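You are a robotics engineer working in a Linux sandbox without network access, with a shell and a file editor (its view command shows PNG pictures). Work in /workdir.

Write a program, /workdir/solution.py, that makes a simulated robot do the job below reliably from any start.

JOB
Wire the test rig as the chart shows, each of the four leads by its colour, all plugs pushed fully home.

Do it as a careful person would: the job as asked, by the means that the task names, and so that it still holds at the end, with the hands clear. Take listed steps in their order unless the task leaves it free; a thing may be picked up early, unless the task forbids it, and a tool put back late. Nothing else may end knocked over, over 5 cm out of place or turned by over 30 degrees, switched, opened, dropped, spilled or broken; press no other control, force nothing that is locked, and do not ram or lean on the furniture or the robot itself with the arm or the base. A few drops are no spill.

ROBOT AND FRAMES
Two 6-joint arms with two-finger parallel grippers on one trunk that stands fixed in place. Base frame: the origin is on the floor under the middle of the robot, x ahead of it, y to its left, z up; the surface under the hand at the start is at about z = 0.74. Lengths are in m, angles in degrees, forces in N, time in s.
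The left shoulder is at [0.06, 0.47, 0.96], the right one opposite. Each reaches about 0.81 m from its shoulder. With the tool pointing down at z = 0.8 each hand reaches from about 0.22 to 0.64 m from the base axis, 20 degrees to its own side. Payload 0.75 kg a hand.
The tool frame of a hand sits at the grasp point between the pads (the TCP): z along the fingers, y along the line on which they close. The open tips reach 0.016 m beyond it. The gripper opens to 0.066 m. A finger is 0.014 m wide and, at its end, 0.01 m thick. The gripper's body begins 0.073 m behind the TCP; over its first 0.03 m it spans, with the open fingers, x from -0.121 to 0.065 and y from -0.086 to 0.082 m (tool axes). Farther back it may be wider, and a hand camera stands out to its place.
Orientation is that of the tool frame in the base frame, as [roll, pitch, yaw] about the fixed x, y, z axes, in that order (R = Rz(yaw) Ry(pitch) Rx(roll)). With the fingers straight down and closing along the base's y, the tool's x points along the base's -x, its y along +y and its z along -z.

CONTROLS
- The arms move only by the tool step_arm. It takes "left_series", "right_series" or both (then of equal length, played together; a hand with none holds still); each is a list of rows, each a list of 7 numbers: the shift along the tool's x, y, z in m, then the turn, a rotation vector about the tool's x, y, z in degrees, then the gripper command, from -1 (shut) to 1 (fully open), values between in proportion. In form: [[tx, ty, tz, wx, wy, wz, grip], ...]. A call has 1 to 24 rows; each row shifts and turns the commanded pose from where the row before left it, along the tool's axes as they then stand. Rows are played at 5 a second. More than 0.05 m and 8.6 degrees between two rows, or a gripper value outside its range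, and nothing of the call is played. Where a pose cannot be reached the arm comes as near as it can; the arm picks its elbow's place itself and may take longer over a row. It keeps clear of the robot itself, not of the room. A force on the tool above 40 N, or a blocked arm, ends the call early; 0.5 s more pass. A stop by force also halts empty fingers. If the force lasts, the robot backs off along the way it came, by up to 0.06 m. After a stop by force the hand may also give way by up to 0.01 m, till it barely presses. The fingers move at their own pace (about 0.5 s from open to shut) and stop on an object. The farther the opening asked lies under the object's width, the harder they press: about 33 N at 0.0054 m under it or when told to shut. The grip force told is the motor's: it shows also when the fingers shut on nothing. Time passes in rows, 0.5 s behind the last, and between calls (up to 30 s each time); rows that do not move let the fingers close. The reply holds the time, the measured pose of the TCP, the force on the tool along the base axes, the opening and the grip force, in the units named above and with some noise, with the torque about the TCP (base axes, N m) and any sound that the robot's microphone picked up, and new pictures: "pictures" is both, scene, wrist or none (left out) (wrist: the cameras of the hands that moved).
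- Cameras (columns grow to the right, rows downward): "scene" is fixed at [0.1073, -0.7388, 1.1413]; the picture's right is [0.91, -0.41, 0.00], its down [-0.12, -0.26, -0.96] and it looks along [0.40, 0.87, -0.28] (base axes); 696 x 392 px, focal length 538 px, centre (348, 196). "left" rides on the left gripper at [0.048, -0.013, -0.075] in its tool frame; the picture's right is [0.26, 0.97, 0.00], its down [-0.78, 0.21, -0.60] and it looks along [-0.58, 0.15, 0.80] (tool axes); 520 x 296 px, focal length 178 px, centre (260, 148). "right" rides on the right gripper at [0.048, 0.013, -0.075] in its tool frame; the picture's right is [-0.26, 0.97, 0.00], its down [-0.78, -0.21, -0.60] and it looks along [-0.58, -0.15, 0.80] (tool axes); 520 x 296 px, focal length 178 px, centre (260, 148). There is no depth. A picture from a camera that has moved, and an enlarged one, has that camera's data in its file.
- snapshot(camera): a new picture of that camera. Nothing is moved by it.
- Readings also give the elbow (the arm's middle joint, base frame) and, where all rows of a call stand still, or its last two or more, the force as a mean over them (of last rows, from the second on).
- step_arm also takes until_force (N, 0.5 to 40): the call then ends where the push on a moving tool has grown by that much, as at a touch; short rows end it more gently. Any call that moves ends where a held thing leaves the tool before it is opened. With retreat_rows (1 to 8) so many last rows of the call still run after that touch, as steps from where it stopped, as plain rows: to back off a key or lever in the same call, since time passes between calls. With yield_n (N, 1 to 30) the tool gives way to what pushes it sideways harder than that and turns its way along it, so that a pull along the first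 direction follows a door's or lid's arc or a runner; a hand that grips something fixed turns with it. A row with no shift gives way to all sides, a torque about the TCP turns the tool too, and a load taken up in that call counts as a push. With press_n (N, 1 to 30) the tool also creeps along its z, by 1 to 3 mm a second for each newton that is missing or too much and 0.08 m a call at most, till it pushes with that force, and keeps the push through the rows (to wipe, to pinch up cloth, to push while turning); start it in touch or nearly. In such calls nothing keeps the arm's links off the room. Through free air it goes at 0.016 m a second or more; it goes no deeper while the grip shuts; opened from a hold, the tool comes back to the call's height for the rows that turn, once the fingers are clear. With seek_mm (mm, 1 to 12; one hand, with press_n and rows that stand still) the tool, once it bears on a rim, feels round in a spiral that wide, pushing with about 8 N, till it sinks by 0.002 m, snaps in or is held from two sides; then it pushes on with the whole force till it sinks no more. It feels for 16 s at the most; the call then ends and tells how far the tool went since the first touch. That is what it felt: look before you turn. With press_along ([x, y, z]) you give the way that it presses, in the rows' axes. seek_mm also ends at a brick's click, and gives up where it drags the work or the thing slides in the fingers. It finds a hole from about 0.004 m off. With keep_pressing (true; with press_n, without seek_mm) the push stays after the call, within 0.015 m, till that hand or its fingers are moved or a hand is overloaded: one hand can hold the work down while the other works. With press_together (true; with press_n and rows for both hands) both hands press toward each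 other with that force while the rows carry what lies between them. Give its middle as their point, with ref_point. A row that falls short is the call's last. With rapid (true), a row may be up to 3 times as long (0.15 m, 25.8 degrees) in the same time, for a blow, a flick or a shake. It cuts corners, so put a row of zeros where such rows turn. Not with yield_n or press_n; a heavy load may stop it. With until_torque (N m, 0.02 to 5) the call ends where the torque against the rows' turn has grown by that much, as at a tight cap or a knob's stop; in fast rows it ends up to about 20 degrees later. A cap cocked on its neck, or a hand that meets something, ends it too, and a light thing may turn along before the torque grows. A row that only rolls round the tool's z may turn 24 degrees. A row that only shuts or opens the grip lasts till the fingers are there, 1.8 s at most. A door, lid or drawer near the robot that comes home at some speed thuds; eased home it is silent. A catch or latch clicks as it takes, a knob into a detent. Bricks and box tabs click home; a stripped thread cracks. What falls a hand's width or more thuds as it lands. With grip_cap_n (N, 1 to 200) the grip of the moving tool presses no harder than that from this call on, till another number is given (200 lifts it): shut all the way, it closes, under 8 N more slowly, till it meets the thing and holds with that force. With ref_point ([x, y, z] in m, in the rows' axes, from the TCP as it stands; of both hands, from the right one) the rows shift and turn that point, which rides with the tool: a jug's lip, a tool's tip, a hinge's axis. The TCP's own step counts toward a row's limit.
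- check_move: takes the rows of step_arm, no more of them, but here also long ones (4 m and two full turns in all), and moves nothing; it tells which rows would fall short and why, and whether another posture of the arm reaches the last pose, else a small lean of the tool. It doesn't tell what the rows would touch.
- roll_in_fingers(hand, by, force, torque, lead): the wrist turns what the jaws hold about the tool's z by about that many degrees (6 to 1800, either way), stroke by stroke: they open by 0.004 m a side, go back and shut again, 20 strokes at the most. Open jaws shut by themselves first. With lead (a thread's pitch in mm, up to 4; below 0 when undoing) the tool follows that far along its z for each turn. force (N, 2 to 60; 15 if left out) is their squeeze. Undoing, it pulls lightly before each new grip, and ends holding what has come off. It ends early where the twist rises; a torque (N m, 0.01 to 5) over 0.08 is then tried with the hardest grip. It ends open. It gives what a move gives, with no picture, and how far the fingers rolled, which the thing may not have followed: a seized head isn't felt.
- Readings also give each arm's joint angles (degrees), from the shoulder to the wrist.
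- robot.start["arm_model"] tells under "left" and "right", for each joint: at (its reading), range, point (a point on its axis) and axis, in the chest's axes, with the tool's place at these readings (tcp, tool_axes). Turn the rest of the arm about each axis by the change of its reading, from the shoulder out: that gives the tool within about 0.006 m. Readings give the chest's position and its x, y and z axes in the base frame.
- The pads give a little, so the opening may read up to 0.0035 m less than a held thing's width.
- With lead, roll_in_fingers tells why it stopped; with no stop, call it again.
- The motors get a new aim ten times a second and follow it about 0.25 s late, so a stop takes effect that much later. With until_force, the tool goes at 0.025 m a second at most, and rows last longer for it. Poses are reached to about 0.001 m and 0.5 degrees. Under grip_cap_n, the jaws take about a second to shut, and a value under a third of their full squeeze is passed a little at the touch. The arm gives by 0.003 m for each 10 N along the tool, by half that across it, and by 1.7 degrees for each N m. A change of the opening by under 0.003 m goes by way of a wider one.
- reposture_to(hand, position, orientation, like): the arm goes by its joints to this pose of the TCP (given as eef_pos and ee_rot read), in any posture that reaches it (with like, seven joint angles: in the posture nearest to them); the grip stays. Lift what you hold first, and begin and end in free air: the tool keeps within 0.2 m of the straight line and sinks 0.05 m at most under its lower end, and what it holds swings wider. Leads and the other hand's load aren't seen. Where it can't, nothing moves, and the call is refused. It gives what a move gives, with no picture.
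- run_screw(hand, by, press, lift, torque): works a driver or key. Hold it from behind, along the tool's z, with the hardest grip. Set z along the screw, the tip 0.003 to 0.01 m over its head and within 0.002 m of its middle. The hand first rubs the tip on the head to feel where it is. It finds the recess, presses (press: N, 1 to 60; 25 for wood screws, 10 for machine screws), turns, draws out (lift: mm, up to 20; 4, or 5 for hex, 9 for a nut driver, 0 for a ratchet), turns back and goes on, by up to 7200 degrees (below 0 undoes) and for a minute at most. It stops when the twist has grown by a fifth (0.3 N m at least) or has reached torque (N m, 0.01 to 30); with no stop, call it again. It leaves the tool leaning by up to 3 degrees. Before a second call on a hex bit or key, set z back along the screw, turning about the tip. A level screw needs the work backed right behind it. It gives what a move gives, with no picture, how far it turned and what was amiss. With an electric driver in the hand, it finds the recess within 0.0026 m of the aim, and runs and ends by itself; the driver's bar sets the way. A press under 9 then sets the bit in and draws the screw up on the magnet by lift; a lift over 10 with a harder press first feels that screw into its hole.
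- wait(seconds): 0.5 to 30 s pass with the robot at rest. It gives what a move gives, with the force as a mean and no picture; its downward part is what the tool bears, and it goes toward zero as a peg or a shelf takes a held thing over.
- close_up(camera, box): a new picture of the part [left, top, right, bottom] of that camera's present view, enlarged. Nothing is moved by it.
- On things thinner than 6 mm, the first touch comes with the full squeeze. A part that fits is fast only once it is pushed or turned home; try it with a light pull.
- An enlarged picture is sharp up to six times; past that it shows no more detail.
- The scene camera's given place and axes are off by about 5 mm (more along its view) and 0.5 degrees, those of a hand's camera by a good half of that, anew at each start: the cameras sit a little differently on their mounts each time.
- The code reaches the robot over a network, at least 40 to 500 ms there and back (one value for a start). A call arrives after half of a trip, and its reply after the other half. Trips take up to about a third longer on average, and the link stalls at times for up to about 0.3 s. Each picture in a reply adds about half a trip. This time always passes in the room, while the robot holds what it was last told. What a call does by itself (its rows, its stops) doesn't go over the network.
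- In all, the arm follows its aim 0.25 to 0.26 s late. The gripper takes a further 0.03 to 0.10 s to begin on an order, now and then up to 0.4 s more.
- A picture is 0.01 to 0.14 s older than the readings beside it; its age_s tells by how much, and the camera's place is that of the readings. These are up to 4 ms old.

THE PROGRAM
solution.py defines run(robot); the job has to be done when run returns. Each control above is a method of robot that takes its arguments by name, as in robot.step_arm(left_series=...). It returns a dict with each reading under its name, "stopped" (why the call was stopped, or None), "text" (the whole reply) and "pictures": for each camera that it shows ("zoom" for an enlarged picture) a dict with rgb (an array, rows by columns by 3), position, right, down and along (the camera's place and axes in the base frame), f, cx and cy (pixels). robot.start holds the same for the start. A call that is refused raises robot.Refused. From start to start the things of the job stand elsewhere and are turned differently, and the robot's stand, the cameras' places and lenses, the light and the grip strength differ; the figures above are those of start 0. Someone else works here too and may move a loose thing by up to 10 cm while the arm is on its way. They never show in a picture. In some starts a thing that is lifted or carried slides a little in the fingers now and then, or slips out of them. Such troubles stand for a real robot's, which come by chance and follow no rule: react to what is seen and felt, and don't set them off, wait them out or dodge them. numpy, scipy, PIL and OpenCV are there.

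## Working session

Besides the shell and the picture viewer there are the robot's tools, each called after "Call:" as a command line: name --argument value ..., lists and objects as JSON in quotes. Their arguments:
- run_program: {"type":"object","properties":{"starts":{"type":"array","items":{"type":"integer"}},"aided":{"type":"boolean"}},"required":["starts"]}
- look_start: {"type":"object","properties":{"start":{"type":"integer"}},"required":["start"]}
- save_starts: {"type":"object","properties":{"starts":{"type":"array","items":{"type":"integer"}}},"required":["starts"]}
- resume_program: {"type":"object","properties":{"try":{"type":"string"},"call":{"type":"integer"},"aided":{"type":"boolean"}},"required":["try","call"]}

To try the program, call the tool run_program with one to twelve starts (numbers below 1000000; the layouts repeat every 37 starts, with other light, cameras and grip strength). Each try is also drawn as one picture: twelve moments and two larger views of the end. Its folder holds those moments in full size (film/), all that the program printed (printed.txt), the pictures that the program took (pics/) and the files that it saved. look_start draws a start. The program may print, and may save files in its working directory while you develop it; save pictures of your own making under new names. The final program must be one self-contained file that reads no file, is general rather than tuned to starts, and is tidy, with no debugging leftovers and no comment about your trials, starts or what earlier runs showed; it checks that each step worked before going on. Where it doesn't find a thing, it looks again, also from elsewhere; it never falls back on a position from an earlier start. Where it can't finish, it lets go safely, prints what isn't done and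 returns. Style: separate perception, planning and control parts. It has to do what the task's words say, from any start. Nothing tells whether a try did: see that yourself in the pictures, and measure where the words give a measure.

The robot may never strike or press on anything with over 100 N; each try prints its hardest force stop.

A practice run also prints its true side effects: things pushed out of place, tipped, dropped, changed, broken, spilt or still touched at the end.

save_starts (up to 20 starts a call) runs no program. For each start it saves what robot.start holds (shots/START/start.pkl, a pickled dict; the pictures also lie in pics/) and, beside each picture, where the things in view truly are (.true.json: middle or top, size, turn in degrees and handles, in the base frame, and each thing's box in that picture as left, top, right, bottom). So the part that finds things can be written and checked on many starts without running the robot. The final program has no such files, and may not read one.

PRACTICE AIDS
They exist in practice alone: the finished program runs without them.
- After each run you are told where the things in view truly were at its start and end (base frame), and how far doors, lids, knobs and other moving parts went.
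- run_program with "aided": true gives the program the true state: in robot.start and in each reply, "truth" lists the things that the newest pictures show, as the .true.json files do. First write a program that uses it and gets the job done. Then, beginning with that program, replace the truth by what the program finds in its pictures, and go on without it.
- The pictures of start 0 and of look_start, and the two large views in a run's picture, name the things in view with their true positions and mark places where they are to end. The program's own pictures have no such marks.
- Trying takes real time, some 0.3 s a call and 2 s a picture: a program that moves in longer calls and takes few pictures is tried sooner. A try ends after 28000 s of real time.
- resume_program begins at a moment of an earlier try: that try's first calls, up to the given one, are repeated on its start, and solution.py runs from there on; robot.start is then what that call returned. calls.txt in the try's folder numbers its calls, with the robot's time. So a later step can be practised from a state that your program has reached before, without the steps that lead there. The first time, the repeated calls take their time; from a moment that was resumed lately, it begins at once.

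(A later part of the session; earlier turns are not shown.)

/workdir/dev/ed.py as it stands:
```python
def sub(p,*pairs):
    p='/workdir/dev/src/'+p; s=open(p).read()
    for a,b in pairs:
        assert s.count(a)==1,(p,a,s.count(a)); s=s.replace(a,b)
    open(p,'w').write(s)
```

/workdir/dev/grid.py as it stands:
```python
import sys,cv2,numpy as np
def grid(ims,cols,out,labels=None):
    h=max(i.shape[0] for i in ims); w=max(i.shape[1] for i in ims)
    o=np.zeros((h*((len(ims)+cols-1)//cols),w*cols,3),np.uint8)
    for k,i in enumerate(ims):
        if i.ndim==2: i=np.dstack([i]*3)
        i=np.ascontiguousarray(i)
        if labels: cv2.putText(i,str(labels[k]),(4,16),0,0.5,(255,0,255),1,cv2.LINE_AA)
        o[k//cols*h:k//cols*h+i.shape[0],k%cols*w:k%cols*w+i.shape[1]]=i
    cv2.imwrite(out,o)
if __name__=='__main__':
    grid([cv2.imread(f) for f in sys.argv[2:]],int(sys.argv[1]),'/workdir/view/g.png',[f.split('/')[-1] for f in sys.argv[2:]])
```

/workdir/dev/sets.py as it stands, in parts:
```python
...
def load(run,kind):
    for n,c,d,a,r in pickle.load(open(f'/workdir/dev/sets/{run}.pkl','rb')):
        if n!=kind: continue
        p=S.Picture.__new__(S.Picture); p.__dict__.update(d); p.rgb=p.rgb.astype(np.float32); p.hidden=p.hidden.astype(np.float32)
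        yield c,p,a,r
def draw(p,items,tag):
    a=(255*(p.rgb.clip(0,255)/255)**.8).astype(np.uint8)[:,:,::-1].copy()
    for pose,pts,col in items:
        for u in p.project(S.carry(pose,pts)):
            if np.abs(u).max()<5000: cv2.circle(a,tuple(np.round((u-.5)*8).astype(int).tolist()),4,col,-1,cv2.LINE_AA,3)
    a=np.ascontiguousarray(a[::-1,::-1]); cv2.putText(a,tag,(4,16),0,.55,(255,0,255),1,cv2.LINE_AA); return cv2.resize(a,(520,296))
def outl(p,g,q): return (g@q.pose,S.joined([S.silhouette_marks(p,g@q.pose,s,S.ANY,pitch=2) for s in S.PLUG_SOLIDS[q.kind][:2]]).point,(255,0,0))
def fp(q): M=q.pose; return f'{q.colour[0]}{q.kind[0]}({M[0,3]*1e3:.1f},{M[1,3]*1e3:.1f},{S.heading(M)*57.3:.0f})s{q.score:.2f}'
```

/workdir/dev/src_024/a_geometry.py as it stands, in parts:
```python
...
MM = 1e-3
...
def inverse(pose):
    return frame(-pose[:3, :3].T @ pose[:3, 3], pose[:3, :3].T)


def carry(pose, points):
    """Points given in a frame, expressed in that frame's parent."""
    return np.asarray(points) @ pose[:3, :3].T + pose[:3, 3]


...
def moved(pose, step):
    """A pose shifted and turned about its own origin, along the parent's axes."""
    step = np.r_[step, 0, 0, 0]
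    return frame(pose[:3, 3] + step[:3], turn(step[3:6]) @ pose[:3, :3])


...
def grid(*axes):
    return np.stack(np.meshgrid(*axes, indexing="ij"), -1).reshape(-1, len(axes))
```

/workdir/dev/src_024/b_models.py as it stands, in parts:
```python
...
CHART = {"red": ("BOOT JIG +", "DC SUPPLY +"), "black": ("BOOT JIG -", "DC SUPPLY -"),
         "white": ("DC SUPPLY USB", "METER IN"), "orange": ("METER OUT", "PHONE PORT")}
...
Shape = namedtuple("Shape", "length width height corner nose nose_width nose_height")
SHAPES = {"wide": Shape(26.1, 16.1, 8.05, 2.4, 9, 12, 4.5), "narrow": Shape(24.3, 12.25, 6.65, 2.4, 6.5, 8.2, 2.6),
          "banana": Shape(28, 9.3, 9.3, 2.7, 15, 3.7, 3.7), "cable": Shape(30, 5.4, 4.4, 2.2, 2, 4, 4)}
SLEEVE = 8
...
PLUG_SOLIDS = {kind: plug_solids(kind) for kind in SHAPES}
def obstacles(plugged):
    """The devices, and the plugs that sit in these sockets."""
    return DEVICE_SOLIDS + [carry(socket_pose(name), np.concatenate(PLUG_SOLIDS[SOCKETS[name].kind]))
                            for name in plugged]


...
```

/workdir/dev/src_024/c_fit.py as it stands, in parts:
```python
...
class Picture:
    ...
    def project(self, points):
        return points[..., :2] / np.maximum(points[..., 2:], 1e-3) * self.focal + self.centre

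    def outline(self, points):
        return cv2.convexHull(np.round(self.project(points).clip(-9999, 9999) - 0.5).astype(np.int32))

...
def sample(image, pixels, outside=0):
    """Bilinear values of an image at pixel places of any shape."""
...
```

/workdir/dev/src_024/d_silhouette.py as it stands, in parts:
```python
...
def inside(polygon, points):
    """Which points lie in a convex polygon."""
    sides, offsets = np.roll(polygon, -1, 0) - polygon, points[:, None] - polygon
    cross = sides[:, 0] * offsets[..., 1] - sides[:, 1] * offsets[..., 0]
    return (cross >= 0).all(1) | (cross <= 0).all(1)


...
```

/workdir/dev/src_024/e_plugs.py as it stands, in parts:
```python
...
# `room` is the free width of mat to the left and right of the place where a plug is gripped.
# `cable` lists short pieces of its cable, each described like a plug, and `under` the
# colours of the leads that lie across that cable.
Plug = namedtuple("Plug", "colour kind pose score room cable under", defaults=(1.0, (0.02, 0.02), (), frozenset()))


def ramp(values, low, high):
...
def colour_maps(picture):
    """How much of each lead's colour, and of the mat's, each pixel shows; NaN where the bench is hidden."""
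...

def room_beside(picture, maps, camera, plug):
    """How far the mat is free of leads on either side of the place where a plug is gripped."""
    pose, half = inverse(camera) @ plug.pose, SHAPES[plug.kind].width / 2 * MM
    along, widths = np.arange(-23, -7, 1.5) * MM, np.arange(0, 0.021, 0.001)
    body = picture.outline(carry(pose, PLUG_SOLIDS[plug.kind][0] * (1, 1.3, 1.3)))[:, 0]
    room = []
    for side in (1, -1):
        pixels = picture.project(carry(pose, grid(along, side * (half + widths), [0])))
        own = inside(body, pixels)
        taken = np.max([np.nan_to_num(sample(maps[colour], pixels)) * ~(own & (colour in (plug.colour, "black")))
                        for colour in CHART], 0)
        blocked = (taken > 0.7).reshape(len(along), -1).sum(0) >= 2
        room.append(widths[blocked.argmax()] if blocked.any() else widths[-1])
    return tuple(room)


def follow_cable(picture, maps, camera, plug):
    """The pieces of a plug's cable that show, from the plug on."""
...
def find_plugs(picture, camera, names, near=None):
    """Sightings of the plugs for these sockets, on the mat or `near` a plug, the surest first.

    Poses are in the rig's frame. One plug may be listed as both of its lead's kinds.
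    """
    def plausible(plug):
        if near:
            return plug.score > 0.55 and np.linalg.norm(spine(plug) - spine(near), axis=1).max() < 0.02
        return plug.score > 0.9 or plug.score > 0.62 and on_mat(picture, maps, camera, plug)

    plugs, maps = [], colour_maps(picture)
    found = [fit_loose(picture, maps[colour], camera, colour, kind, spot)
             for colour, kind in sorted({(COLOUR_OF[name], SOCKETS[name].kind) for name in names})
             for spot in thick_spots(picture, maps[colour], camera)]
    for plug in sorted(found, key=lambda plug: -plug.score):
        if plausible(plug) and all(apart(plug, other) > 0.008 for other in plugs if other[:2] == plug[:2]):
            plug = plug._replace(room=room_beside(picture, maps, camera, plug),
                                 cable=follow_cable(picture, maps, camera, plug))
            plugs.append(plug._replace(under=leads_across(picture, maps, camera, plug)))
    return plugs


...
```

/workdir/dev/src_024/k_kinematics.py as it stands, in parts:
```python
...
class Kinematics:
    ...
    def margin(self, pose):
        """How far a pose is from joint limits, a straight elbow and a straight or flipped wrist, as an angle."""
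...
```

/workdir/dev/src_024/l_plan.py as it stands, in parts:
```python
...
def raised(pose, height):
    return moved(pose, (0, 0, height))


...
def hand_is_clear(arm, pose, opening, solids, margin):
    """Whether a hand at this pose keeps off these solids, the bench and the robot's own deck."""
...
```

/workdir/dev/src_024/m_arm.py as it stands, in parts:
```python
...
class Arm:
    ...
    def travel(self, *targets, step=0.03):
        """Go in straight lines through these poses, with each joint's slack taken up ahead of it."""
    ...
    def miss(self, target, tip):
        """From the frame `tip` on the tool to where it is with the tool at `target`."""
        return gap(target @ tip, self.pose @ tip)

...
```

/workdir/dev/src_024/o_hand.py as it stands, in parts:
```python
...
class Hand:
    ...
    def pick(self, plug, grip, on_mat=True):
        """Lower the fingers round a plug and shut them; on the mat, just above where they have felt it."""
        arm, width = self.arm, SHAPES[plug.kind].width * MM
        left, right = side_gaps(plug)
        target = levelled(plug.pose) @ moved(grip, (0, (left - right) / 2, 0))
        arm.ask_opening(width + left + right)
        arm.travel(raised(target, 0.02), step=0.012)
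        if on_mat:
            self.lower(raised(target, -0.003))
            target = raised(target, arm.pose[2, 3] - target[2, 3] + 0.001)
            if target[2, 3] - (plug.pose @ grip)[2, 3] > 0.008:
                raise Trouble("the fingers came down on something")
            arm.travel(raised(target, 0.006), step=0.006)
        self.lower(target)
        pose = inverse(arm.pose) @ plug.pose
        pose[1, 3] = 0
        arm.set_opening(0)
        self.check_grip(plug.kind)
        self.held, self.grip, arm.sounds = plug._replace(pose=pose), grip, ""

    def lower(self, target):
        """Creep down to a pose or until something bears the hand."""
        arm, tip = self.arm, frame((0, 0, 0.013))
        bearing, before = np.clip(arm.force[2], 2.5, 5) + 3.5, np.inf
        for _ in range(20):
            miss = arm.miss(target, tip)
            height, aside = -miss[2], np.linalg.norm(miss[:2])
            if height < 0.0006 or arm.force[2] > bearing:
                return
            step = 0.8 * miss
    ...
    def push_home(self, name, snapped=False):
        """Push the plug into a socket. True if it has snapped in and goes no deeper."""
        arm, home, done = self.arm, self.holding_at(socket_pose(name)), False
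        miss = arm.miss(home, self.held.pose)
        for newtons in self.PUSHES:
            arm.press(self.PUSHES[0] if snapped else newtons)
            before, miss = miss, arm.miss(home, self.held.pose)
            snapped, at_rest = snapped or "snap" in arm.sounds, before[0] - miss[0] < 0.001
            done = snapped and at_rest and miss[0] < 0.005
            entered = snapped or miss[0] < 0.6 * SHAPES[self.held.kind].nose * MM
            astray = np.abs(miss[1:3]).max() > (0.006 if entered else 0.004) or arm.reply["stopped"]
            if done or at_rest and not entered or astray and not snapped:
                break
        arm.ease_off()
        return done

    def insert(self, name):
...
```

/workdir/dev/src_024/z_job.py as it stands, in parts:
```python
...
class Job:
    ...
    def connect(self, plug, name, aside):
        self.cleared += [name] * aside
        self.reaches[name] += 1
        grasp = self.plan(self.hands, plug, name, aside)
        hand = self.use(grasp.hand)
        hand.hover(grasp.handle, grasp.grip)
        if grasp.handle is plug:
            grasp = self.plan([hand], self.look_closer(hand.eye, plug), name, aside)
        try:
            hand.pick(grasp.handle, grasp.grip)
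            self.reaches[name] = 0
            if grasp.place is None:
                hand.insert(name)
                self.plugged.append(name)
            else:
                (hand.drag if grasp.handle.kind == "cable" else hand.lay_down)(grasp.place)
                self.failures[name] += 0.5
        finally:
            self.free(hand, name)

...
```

```bash
cd /workdir; cat dev/src/c_fit.py dev/src/d_silhouette.py; cat dev/tracer.py
```

```text
# ======================================================================================
# Perception: pictures, and fitting a model's edges to them
# ======================================================================================

class Picture:
    """A colour-balanced picture. Points are given in the camera's frame."""

    def __init__(self, data, gains=1.0):
        self.rgb = (np.asarray(data["rgb"], np.float32) * gains).astype(np.float32)
        self.focal, self.centre = data["f"], np.array([data["cx"], data["cy"]])
        self.given_pose = square_frame(data["position"], np.array([data["right"], data["down"], data["along"]]).T)
        self.size = np.array(self.rgb.shape[1::-1])
        self.hidden = np.zeros(self.rgb.shape[:2], np.float32)

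    def project(self, points):
        return points[..., :2] / np.maximum(points[..., 2:], 1e-3) * self.focal + self.centre

    def outline(self, points):
        return cv2.convexHull(np.round(self.project(points).clip(-9999, 9999) - 0.5).astype(np.int32))

    def hide(self, solids, margin):
        """Set aside what lies behind these convex solids."""
        self.hidden[:] = 0
        for corners in solids:
            outline = self.outline(corners)
            cv2.fillConvexPoly(self.hidden, outline, 1)
            cv2.polylines(self.hidden, [outline], True, 1, max(1, int(2 * margin * self.focal)))

    def shows(self, pixels):
        return sample(self.hidden, pixels, 1) < 0.01


def sample(image, pixels, outside=0):
    """Bilinear values of an image at pixel places of any shape."""
    places = np.asarray(pixels, np.float32).reshape(-1, 2) - 0.5
    count = len(places)
    places = np.concatenate([places, np.zeros((1024 - count % 1024, 2), np.float32)]).reshape(-1, 1024, 2)
    values = cv2.remap(image, places, None, cv2.INTER_LINEAR, borderValue=(outside,) * 4)
    return values.reshape(-1, *image.shape[2:])[:count].reshape(pixels.shape[:-1] + image.shape[2:])


def mark_pixels(picture, pose, marks):
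    """Pixel, unit normal and half width in the picture of each mark of a model at `pose`."""
    pixels = picture.project(carry(pose, marks.point))
    along = unit(picture.project(carry(pose, marks.point + 1e-5 * marks.along)) - pixels)
    normal = along[:, ::-1] * (1, -1)
    scale = ((picture.project(carry(pose, marks.point + 1e-5 * marks.side)) - pixels) * normal).sum(1) / 1e-5
    return pixels, normal * np.where(scale < 0, -1, 1)[:, None], np.abs(scale) * marks.width / 2


def find_marks(picture, pose, marks, reach):
    """Search across each mark for its edge. Returns the marks in view, their pixels, normals and weights."""
    pixels, normal, half = mark_pixels(picture, pose, marks)
    seen = picture.shows(pixels + 2 * normal) & picture.shows(pixels - 2 * normal)
    narrow_search = reach <= np.maximum(2.5, 2.2 * MM * picture.focal / carry(pose, marks.point)[:, 2])
    seen &= (marks.width == 0) | (half > 0.15) & narrow_search
    marks, pixels, normal, half = pick(marks, seen), pixels[seen], normal[seen], np.maximum(half[seen], 1)
    step = max(0.5, reach / 16)
    offsets = np.arange(-reach - step, reach + 1.5 * step, step)
    smooth = cv2.GaussianBlur(picture.rgb, (0, 0), 0.6)
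    along = normal[:, None, ::-1] * (1, -1)

    def colour(shift):
        places = pixels[:, None] + (offsets + shift)[..., None] * normal[:, None]
        return sum(sample(smooth, places + k * along, np.nan) for k in (-1, 0, 1)) / 3

    def rise(shift):
        change = colour(shift + 1) - colour(shift - 1)
        return np.where(marks.tint.any(1)[:, None], (change * marks.tint[:, None]).sum(-1), np.abs(change).mean(-1))

    up, down = rise(-half[:, None]), -rise(half[:, None])
    response = np.where(marks.width[:, None] > 0, up + down - 0.6 * np.abs(up - down), rise(0))
    response = np.nan_to_num(response) * picture.shows(pixels[:, None] + offsets[:, None] * normal[:, None])
    inner = response[:, 1:-1]
    peaks = np.where((inner >= response[:, :-2]) & (inner > response[:, 2:]), inner.clip(0), 0)
    best = (np.sqrt(peaks) * (1 - 0.5 * (offsets[1:-1] / reach) ** 2)).argmax(1)
    rows = np.arange(len(best))
    before, top, after = (response[rows, best + k] for k in range(3))
    offset = offsets[best + 1] + step * np.clip(0.5 * (before - after) / (before - 2 * top + after - 1e-6), -1, 1)
    return marks, pixels + offset[:, None] * normal, normal, np.clip((peaks[rows, best] - 4) / 12, 0, 1)


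Fit = namedtuple("Fit", "pose share count covariance")


def fit_pose(pictures, model, pivot, guess, doubt, reaches, start=None):
    """Pose of a model in the camera's frame, from pictures that were taken in one place.

    The model may differ from `guess` by shifts and turns in the frame `pivot`; `doubt` is
    their spread or covariance. `model(picture, pose)` gives its marks, `reaches` the search
    widths as angles.
    """
    base = inverse(pivot) @ guess
    change = np.eye(4) if start is None else inverse(pivot) @ start @ inverse(base)
    prior = np.linalg.inv(doubt if doubt.ndim == 2 else np.diag(doubt ** 2))
    for reach in reaches:
        found = []
        for picture in pictures:
            pose, pixels = pivot @ change @ base, max(2.0, reach * picture.focal)
            found.append((picture, pixels, *find_marks(picture, pose, model(picture, pose), pixels)))
        for _ in range(4):
            matrix, vector = prior.copy(), -prior @ gap(change, np.eye(4))
            matched = count = 0
            for picture, pixels, marks, target, normal, weight in found:
                local = carry(change @ base, marks.point)
                points = carry(pivot, local)
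                miss = ((target - picture.project(points)) * normal).sum(1)
                slope = np.c_[normal, -(normal * points[:, :2]).sum(1) / points[:, 2]]
                slope = slope * picture.focal / points[:, 2:] @ pivot[:3, :3]
                rows = np.c_[slope, np.cross(local - change[:3, 3], slope)]
                noise = 0.8 + picture.focal / 500
                trust = weight / (1 + (miss / (0.3 * pixels)) ** 2) ** 2 / max(noise, 0.5 * pixels) ** 2
                matrix += rows.T * trust @ rows
                vector += rows.T * trust @ miss
                matched += ((np.abs(miss) < 0.8 * noise) & (weight > 0.2)).sum()
                count += len(miss)
            change = moved(change, np.linalg.solve(matrix, vector))
    pose = pivot @ change @ base
    return Fit(square_frame(pose[:3, 3], pose[:3, :3]), matched / max(count, 1), matched, np.linalg.inv(matrix))


def edge_scores(picture, poses, marks, blur):
    """How well the step edges among the marks agree with the picture, for each of many poses."""
    marks = pick(marks, marks.width == 0)
    smooth = cv2.GaussianBlur(picture.rgb, (0, 0), blur)
    normal = mark_pixels(picture, poses[len(poses) // 2], marks)[1] * 1.5 * blur
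    scores = []
    for chunk in np.array_split(poses, 1 + len(poses) // 400):
        pixels = picture.project(marks.point @ chunk[:, :3, :3].transpose(0, 2, 1) + chunk[:, None, :3, 3])
        inner, outer = ((sample(smooth, pixels + sign * normal, np.nan) * marks.tint).sum(-1) for sign in (-1, 1))
        contrast = np.nan_to_num((outer - inner) / (np.abs(outer) + np.abs(inner) + 30)).clip(-0.35, 0.35)
        scores.append((contrast * picture.shows(pixels)).mean(1) / 0.35)
    return np.concatenate(scores)


def find_rig(picture):
    """The rig's pose in the base frame from the scene camera, or None."""
    camera = inverse(picture.given_pose)
    places = grid(np.arange(0.36, 0.68, 0.005), np.arange(-0.2, 0.42, 0.008), np.arange(-8, 9, 4) * DEG)
    poses = np.array([camera @ flat(x, y, BENCH_Z, yaw) for x, y, yaw in places])
    guess = poses[edge_scores(picture, poses, pick(RIG_MARKS, slice(0, None, 3)), 2.0).argmax()]
    fit = fit_pose([picture], lambda *_: RIG_MARKS, guess, guess, spread((15, 15, 6), (0.5, 0.5, 4)),
                   (0.012, 0.008, 0.005, 0.003))
    rig = picture.given_pose @ fit.pose
    return flat(rig[0, 3], rig[1, 3], BENCH_Z, heading(rig)) if fit.share > 0.3 else None
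def silhouette_marks(picture, pose, corners, tint, covers=(), pitch=0.7):
    """Marks along the outline of a convex solid, where none of the solids in `covers` lies."""
    def hull(solid):
        pixels = picture.project(carry(pose, solid)).astype(np.float32)
        order = cv2.convexHull(pixels, returnPoints=False)[:, 0]
        return solid[order], pixels[order]

    eye, ring, sides = inverse(pose)[:3, 3], hull(corners)[0], []
    for start, end in zip(ring, np.roll(ring, -1, 0)):
        side = unit(np.cross(unit(end - start), start - eye))
        side *= np.sign(side @ (start - corners.mean(0)))
        if np.linalg.norm(end - start) > MM:
            sides.append(edge(start / MM, end / MM, side, tint, pitch=pitch))
    marks = joined(sides)
    for solid in covers:
        marks = pick(marks, ~inside(hull(solid)[1], picture.project(carry(pose, marks.point + 0.3 * MM * marks.side))))
    return marks


def inside(polygon, points):
    """Which points lie in a convex polygon."""
    sides, offsets = np.roll(polygon, -1, 0) - polygon, points[:, None] - polygon
    cross = sides[:, 0] * offsets[..., 1] - sides[:, 1] * offsets[..., 0]
    return (cross >= 0).all(1) | (cross <= 0).all(1)


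def fit_mount(picture, mount, opening):
    """The camera's place on the gripper, from the outline of the fingertips."""
    solids = finger_solids(opening)

    def model(picture, pose):
        marks = joined([silhouette_marks(picture, pose, solid, BRIGHT, pitch=1.0) for solid in solids[:2]])
        return pick(marks, marks.point[:, 2] > -15 * MM)

    guess = inverse(mount)
    poses = np.array([guess @ frame(shift) for shift in grid(*[np.arange(-9, 9.1, 1.5) * MM] * 3)])
    start = poses[edge_scores(picture, poses, model(picture, guess), 0.008 * picture.focal).argmax()]
    return fit_pose([picture], model, guess, guess, spread(5, 0.2), (0.025, 0.015, 0.008, 0.004), start)


def plug_model(kind, tint, with_pin=False):
    """The outline of a plug's body and sleeve, and of a banana plug's pin if that is asked for."""
    body, nose, sleeve = PLUG_SOLIDS[kind]

    def model(picture, pose):
        tail = silhouette_marks(picture, pose, sleeve, tint, [body])
        covers = [sleeve, nose] if tint == TINTS["white"] and not with_pin else [sleeve]
        parts = [silhouette_marks(picture, pose, body, tint, covers), pick(tail, np.abs(tail.along[:, 0]) > 0.9)]
        if with_pin and kind == "banana":
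            parts.append(silhouette_marks(picture, pose, nose, METAL, [body], pitch=0.4))
        return joined(parts)

    return model


def middle_of(kind):
    return frame((-SHAPES[kind].length / 2 * MM, 0, 0))


def fit_held(picture, guess, kind, colour, search):
    """A plug between the fingers, near the pose `guess` in the camera's frame; it may have slid far if `search`."""
    middle, start = middle_of(kind), None
    if search:
        steps = grid(np.arange(-10, 10.1, 1) * MM, [0], np.arange(-5, 5.1, 0.5) * MM, [0], np.arange(-30, 31, 3) * DEG, [0])
        poses = np.array([guess @ middle @ nudge(step) @ inverse(middle) for step in steps])
        start = poses[edge_scores(picture, poses, plug_model(kind, TINTS[colour], True)(picture, guess), 2.0).argmax()]
    model = plug_model(kind, ANY if colour == "black" else TINTS[colour], True)
    return fit_pose([picture], model, guess @ middle, guess, spread((4, 0.5, 2.5), (1, 8, 1)),
                    (0.025, 0.015, 0.01, 0.005), start)


def fit_seated(picture, camera, name):
    """How far the plug in a socket stands out from home; None if the socket holds no plug of its lead."""
    kind, home = SOCKETS[name].kind, inverse(camera) @ socket_pose(name)
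    outline = plug_model(kind, TINTS[COLOUR_OF[name]])

    def against_mat(picture, pose):
        marks = outline(picture, pose)
        rays = carry(camera @ pose, marks.point) - camera[:3, 3]
        return pick(marks, camera[0, 3] - rays[:, 0] / rays[:, 2] * camera[2, 3] < -1.5 * MM)

    model = against_mat if COLOUR_OF[name] == "black" else outline
    if len(model(picture, home).point) < 10:
        return None
    poses = np.array([home @ flat(-out * MM, 0, 0, yaw * DEG)
                      for out, yaw in grid(np.arange(0, SHAPES[kind].nose, 0.5), np.arange(-8, 9, 2))])
    guess = poses[edge_scores(picture, poses, model(picture, home), 1.5).argmax()]
    fit = fit_pose([picture], model, guess, guess, spread((3, 0.7, 0.3), (1, 1, 2)), (0.012, 0.008, 0.004))
    return -(camera @ fit.pose)[0, 3] if fit.share > 0.6 else None
"""dev wrapper: runs sol.run with a trace file and overlays"""
import sys,os; sys.path.insert(0,'/workdir/dev')
import numpy as np, cv2, kit
np.set_printoptions(precision=1,suppress=True,linewidth=220)
U=np.r_[[1e3]*3,[57.3]*3]
def install(S,robot,pics=True):
    F=open('trace.txt','w'); os.makedirs('ov',exist_ok=True)
    def T(*a): print(f'c{robot.n}',*a,file=F,flush=True)
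    def P(M): return f'({M[0,3]*1e3:.1f},{M[1,3]*1e3:.1f},{M[2,3]*1e3:.1f} y{S.heading(M)*57.3:.0f} p{-np.arcsin(M[2,0])*57.3:.1f} r{np.arctan2(M[2,1],M[2,2])*57.3:.0f})'
    def fmt(x):
        if isinstance(x,S.Plug): return f'{x.colour[0]}{x.kind[0]}{P(x.pose)} s{x.score:.2f} room{x.room[0]*1e3:.0f}/{x.room[1]*1e3:.0f}'+''.join(' under-'+u for u in x.under)
        if isinstance(x,S.Fit): return f'fit{P(x.pose)} {x.share:.2f} {x.count}'
        if isinstance(x,S.Hand): return x.side
        if isinstance(x,S.Grasp): return f'grasp {x.hand.side} lean{np.arcsin(x.grip[0,2])*57.3:.0f} back{-x.grip[0,3]*1e3:.0f} ease{x.ease*57.3:.0f}'+('' if x.place is None else f' {fmt(x.handle)} to {P(x.place)}')
        if isinstance(x,np.ndarray): return P(x) if x.shape==(4,4) else str(x*1e3) if x.size<7 else '.'
        if isinstance(x,dict): return str({k:None if v is None else round(float(v)*1e3,1) for k,v in x.items()})
        if isinstance(x,(list,tuple)): return '['+', '.join(map(fmt,x))+']'
        if isinstance(x,(float,np.floating)): return f'{x:.4f}'
        if isinstance(x,(str,int,bool,np.bool_,type(None))): return str(x)
        return '.'
    def wrap(o,n,pre=False,args=True):
        if not hasattr(o,n): return
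        f=getattr(o,n)
        def g(*a,**k):
            if pre: T('>',n,*map(fmt,a))
            try: r=f(*a,**k)
            except S.Trouble as t: T('!!',n,t); raise
            if not pre or r is not None: T('=',n,*(map(fmt,a) if args and not pre else []),'->',fmt(r))
            return r
        setattr(o,n,g)
    for n in 'look_from pick insert glide push_home draw_back let_go lay_down lower drag'.split(): wrap(S.Hand,n,True)
    for n in 'reseat inspect'.split(): wrap(S.Job,n,True)
    for n in 'look_closer plan'.split(): wrap(S.Job,n,args=False)
    for n in 'held_pose gaps loose_plugs'.split(): wrap(S.Eye,n,args=False)
    for n in 'choose_move plan_relay plan_drag'.split(): wrap(S,n,args=False)
    hands={}; cnt=[0]
    hi=S.Hand.__init__
    def init(s,*a): hi(s,*a); hands[s.side]=s; T('mount',s.side,s.eye.mount_known,s.eye.mount[:3,3]*1e3)
    S.Hand.__init__=init
    pl=S.Arm.play
    def play(s,aims,*a,**k):
        try: return pl(s,aims,*a,**k)
        finally: after(s,aims,k)
    def after(s,aims,k):
        h=hands[s.side]
        w='tip'+P(s.pose@h.held.pose@S.tip_of(h.held.kind)) if h.held else 'tcp'+P(s.pose@S.frame(rotation=S.FINGERS_DOWN))
        extra={k:str(v)[:90] for k,v in s.reply.items() if not k.startswith(('left','right','chest','t','pictures','stops')) and v}
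        T('  ',s.side[0],len(aims),w,'lead',(s.aim-s.reading)[:3,3]*1e3,'F',np.array(s.reply[s.side+'_contact_force']),f'o{s.opening*1e3:.1f} q{s.joints[3]*57.3:.0f}/{s.joints[4]*57.3:.0f}',extra or '',f"P{k['press_n']}" if 'press_n' in k else '')
    S.Arm.play=play
    def save(p,items,tag):
        if not pics: return
        a=(255*(p.rgb.clip(0,255)/255)**.8).astype(np.uint8)[:,:,::-1].copy()
        for pose,pts,col in items:
            for u in p.project(S.carry(pose,pts)):
                if np.abs(u).max()<5000: cv2.circle(a,tuple(np.round((u-.5)*8).astype(int).tolist()),4,col,-1,cv2.LINE_AA,3)
        a=np.ascontiguousarray(a[::-1,::-1]); cv2.putText(a,f'c{robot.n} {tag}',(4,16),0,.55,(255,0,255),1,cv2.LINE_AA)
        cnt[0]+=1; cv2.imwrite(f'ov/{robot.n:04d}_{cnt[0]:03d}{tag.split()[0]}.jpg',a,[1,92])
    fp=S.fit_pose
    def fit_pose(ps,model,*a,**k):
        f=fp(ps,model,*a,**k); who=sys._getframe(1).f_code.co_name
        if who=='locate': T('   loc',f'{f.share:.2f}',f.count,S.gap(S.inverse(f.pose),S.inverse(a[1]))*U)
        if who in('fit_held','fit_seated'): T('   '+who,f'{f.share:.2f}',f.count)
        if who in('locate','fit_held','fit_seated'): save(ps[0],[(f.pose,model(ps[0],f.pose).point[::2],(255,0,255) if who!='locate' else (0,0,255))],f'{who} {f.share:.2f}')
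        return f
    S.fit_pose=fit_pose
    fi=S.find_plugs
    def find_plugs(p,C,*a):
        r=fi(p,C,*a); g=S.inverse(C)
        save(p,[(g@q.pose,S.joined([S.silhouette_marks(p,g@q.pose,s,S.ANY,pitch=2) for s in S.PLUG_SOLIDS[q.kind][:2]]).point,(255,0,0)) for q in r],'find '+' '.join(f'{q.colour[0]}{q.kind[0]}{q.score:.2f}' for q in r)); return r
    S.find_plugs=find_plugs
    return T
def traced(S,robot):
    robot=kit.Log(robot); install(S,robot); S.run(robot)

def resumed(S,robot,run,plugged):
    old=kit.readlog(f'/workdir/runs/{run}')[0][2]; now=robot.start
    robot=kit.Log(robot); robot.start=old; install(S,robot); job=S.Job(robot); job.locate_rig(); job.locate_rig=lambda:None
    for h in job.hands: h.arm.take(now); h.arm.aim=h.arm.reading
    job.plugged=list(plugged); job.work(); job.use(None); print('home',job.home)
```

```bash
cd /workdir/dev; cat > /tmp/e1.py <<'EOF'
import sys; sys.path.insert(0,'/workdir/dev')
from ed import sub
sub('e_plugs.py',
("""# `cable` lists short pieces of its cable, each described like a plug, and `under` the
# colours of the leads that lie across that cable.
Plug = namedtuple("Plug", "colour kind pose score room cable under", defaults=(1.0, (0.02, 0.02), (), frozenset()))
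""","""# `cable` lists short pieces of its cable, each described like a plug, and `under` the
# colours of the leads that lie across that cable. A plug is `fouled` if a lead lies at its nose.
Plug = namedtuple("Plug", "colour kind pose score room cable under fouled",
                  defaults=(1.0, (0.02, 0.02), (), frozenset(), False))
"""),
('''def room_beside(picture, maps, camera, plug):
    """How far the mat is free of leads on either side of the place where a plug is gripped."""
    pose, half = inverse(camera) @ plug.pose, SHAPES[plug.kind].width / 2 * MM
    along, widths = np.arange(-23, -7, 1.5) * MM, np.arange(0, 0.021, 0.001)
    body = picture.outline(carry(pose, PLUG_SOLIDS[plug.kind][0] * (1, 1.3, 1.3)))[:, 0]
    room = []
    for side in (1, -1):
        pixels = picture.project(carry(pose, grid(along, side * (half + widths), [0])))
        own = inside(body, pixels)
        taken = np.max([np.nan_to_num(sample(maps[colour], pixels)) * ~(own & (colour in (plug.colour, "black")))
                        for colour in CHART], 0)
''','''def room_beside(picture, maps, camera, plug, stretch=(-23, -7)):
    """How far the mat is free of leads on either side of a stretch (mm) of a plug; by default where it is gripped."""
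    pose, half = inverse(camera) @ plug.pose, SHAPES[plug.kind].width / 2 * MM
    along, widths = np.arange(*stretch, 1.5) * MM, np.arange(0, 0.021, 0.001)
    body, nose = (picture.outline(carry(pose, solid * (1, 1.3, 1.3)))[:, 0] for solid in PLUG_SOLIDS[plug.kind][:2])
    room = []
    for side in (1, -1):
        pixels = picture.project(carry(pose, grid(along, side * (half + widths), [0])))
        own = inside(body, pixels) | inside(nose, pixels)
        taken = np.max([np.nan_to_num(sample(maps[colour], pixels)) * ~(own & (colour in (plug.colour, "black")))
                        for colour in CHART], 0)
'''),
('''            plug = plug._replace(room=room_beside(picture, maps, camera, plug),
                                 cable=follow_cable(picture, maps, camera, plug))
''','''            at_nose = room_beside(picture, maps, camera, plug, (-7, SHAPES[plug.kind].nose + 4))
            plug = plug._replace(room=room_beside(picture, maps, camera, plug), fouled=min(at_nose) < 0.004,
                                 cable=follow_cable(picture, maps, camera, plug))
'''))
sub('b_models.py',('"cable": Shape(30, 5.4, 4.4, 2.2, 2, 4, 4)','"cable": Shape(30, 4.6, 4.4, 2.2, 2, 4, 4)'))
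sub('o_hand.py',
('''        self.held, self.grip, arm.sounds = plug._replace(pose=pose), grip, ""

''','''        self.held, self.grip, arm.sounds = plug._replace(pose=pose), grip, ""

    def unhook(self, solids):
        """Draw the held plug backward over the mat, so that no lead is lifted on its nose."""
        arm = self.arm
        way = -0.03 * (arm.pose @ self.held.pose)[:3, 0]
        target = moved(arm.pose, (*way[:2], 0.005))
        if arm.margin(target) > 0 and hand_is_clear(arm, target, arm.opening, solids, 0.003):
            arm.travel(raised(arm.pose, 0.005), target, step=0.008)

'''),
("done = snapped and at_rest and miss[0] < 0.005","done = snapped and (at_rest or miss[0] < -0.002) and miss[0] < 0.005"))
sub('z_job.py',
('''            self.reaches[name] = 0
''','''            self.reaches[name] = 0
            if grasp.handle.fouled:
                hand.unhook(obstacles(self.plugged))
'''))
s=open('/workdir/dev/tracer.py').read()
s=s.replace("+''.join(' under-'+u for u in x.under)","+''.join(' under-'+u for u in x.under)+' FOULED'*bool(x.fouled)").replace("lower drag'.split()","lower drag unhook'.split()")
open('/workdir/dev/tracer.py','w').write(s)
EOF
python /tmp/e1.py; python mk.py; cat t15.py; ls sets
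```

```text
import sys; sys.path.insert(0,'/workdir/dev')
from sets import *
import time
ims=[]
for run in sys.argv[2:]:
    n=0
    for c,p,a,r in load(run,'find_plugs'):
        if a[2] is not None: continue
        n+=1
        if n>int(sys.argv[1]): break
        C=a[0]; names=[x for col in a[1] for x in S.CHART[col]]; t=time.time()
        f=S.find_plugs(p,C,names); k=S.likeliest(f,names); g=S.inverse(C)
        print(run,c,f'{time.time()-t:.1f}s',' '.join(('*' if any(q is x for x in k) else '')+fp(q)+f'[{len(q.cable)}{"".join(u[0] for u in q.under)}]' for q in f))
        items=[outl(p,g,q) for q in k]+[(g@x.pose,np.array([[-.015,0,0]]),(255,0,255) if min(x.room)>.012 else (0,0,0)) for q in k for x in q.cable]
        ims.append(draw(p,items,f'{run} c{c}'))
grid(ims,3,'/workdir/view/g.png')
018_start0.pkl
018_start2.pkl
022_start0.pkl
022_start12.pkl
022_start17.pkl
022_start2.pkl
022_start24.pkl
022_start32.pkl
022_start7.pkl
022_start9.pkl
```

```bash
cd /workdir/dev; cat sets.py; cat > t17.py <<'EOF'
import sys; sys.path.insert(0,'/workdir/dev')
from sets import *
ims=[]; tot=0
for run in sys.argv[1:]:
    for c,p,a,r in load(run,'find_plugs'):
        if a[2] is None: continue
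        C=a[0]; names=[x for col in a[1] for x in S.CHART[col]]
        near=S.Plug(*a[2][:3]) if not isinstance(a[2],S.Plug) else a[2]
        f=S.find_plugs(p,C,names,near); g=S.inverse(C)
        if not f: continue
        q=f[0]; tot+=1
        maps=S.colour_maps(p); rn=S.room_beside(p,maps,C,q,(-7,S.SHAPES[q.kind].nose+4))
        print(run,c,fp(q),np.array(rn)*1e3,q.fouled)
        if min(rn)<0.008: ims.append(draw(p,[outl(p,g,q)],f'{run} c{c} {np.array(rn)*1e3}'))
print(tot,len(ims))
grid(ims[:16],4,'/workdir/view/g.png')
EOF
python t17.py 022_start0 022_start12 022_start17 022_start2 022_start24 022_start32 022_start7 022_start9 2>&1 | grep -v False | tail -30
```

```text
import sys,pickle; sys.path.insert(0,'/workdir/dev')
import numpy as np, cv2, build; build.build(); import sol as S
from grid import grid
np.set_printoptions(precision=1,suppress=True,linewidth=200)
def load(run,kind):
    for n,c,d,a,r in pickle.load(open(f'/workdir/dev/sets/{run}.pkl','rb')):
        if n!=kind: continue
        p=S.Picture.__new__(S.Picture); p.__dict__.update(d); p.rgb=p.rgb.astype(np.float32); p.hidden=p.hidden.astype(np.float32)
        yield c,p,a,r
def draw(p,items,tag):
    a=(255*(p.rgb.clip(0,255)/255)**.8).astype(np.uint8)[:,:,::-1].copy()
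    for pose,pts,col in items:
        for u in p.project(S.carry(pose,pts)):
            if np.abs(u).max()<5000: cv2.circle(a,tuple(np.round((u-.5)*8).astype(int).tolist()),4,col,-1,cv2.LINE_AA,3)
    a=np.ascontiguousarray(a[::-1,::-1]); cv2.putText(a,tag,(4,16),0,.55,(255,0,255),1,cv2.LINE_AA); return cv2.resize(a,(520,296))
def outl(p,g,q): return (g@q.pose,S.joined([S.silhouette_marks(p,g@q.pose,s,S.ANY,pitch=2) for s in S.PLUG_SOLIDS[q.kind][:2]]).point,(255,0,0))
def fp(q): M=q.pose; return f'{q.colour[0]}{q.kind[0]}({M[0,3]*1e3:.1f},{M[1,3]*1e3:.1f},{S.heading(M)*57.3:.0f})s{q.score:.2f}'
022_start12 63 rb(-40.6,139.1,-26)s1.00 [ 2. 20.] True
022_start12 105 rb(-68.2,81.3,-26)s1.00 [ 2. 20.] True
022_start17 15 rb(-133.8,61.6,-2)s1.00 [0. 0.] True
022_start17 327 rb(-128.7,-3.2,-58)s0.99 [0. 0.] True
022_start32 446 on(-10.1,-283.8,-32)s0.68 [20.  1.] True
022_start32 452 on(-10.3,-283.7,-33)s0.68 [20.  0.] True
022_start32 459 on(-10.2,-283.9,-33)s0.68 [20.  0.] True
022_start32 465 on(-10.3,-284.0,-33)s0.69 [20.  1.] True
022_start32 472 on(-10.0,-284.0,-33)s0.68 [20.  0.] True
022_start32 478 on(-10.2,-283.9,-33)s0.68 [20.  0.] True
022_start7 151 rb(-42.0,180.5,-24)s1.00 [ 2. 20.] True
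022_start9 14 wn(-117.8,-176.7,-4)s1.00 [ 0. 20.] True
022_start9 355 ww(-59.5,-182.5,-73)s0.92 [0. 0.] True
75 13
```

View /workdir/view/g.png

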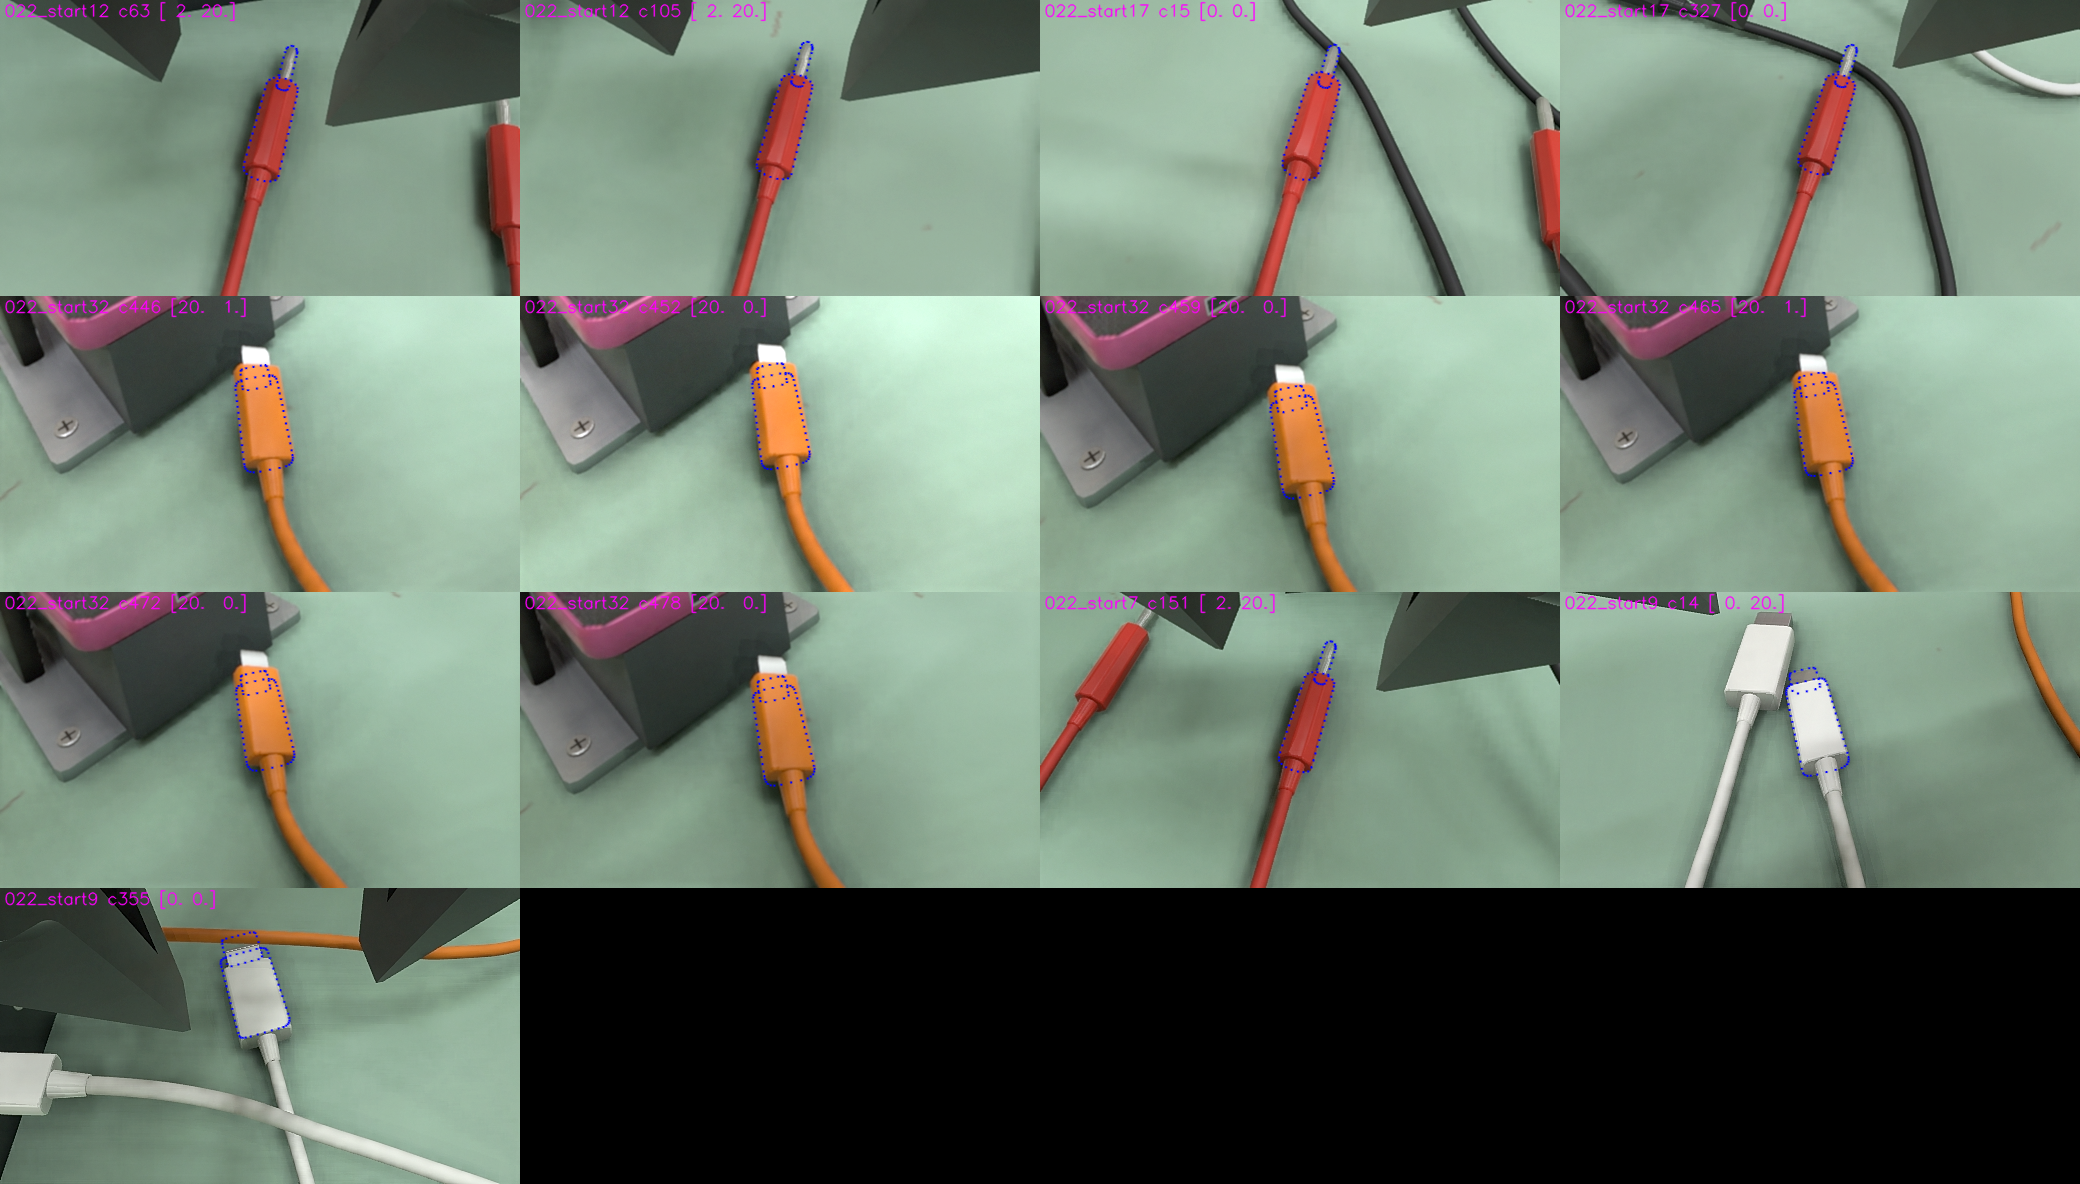

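```bash
cd /workdir/dev; python - <<'EOF'
import sys; sys.path.insert(0,'/workdir/dev')
from ed import sub
sub('e_plugs.py',("fouled=min(at_nose) < 0.004","fouled=min(at_nose) < 0.0015"))
EOF
python mk.py; cp -r src src_025; df -h /workdir | tail -1; du -sh /workdir/runs
```

```text
/dev/vda        252G  4.4G   77G   6% /
2.1G	/workdir/runs
```

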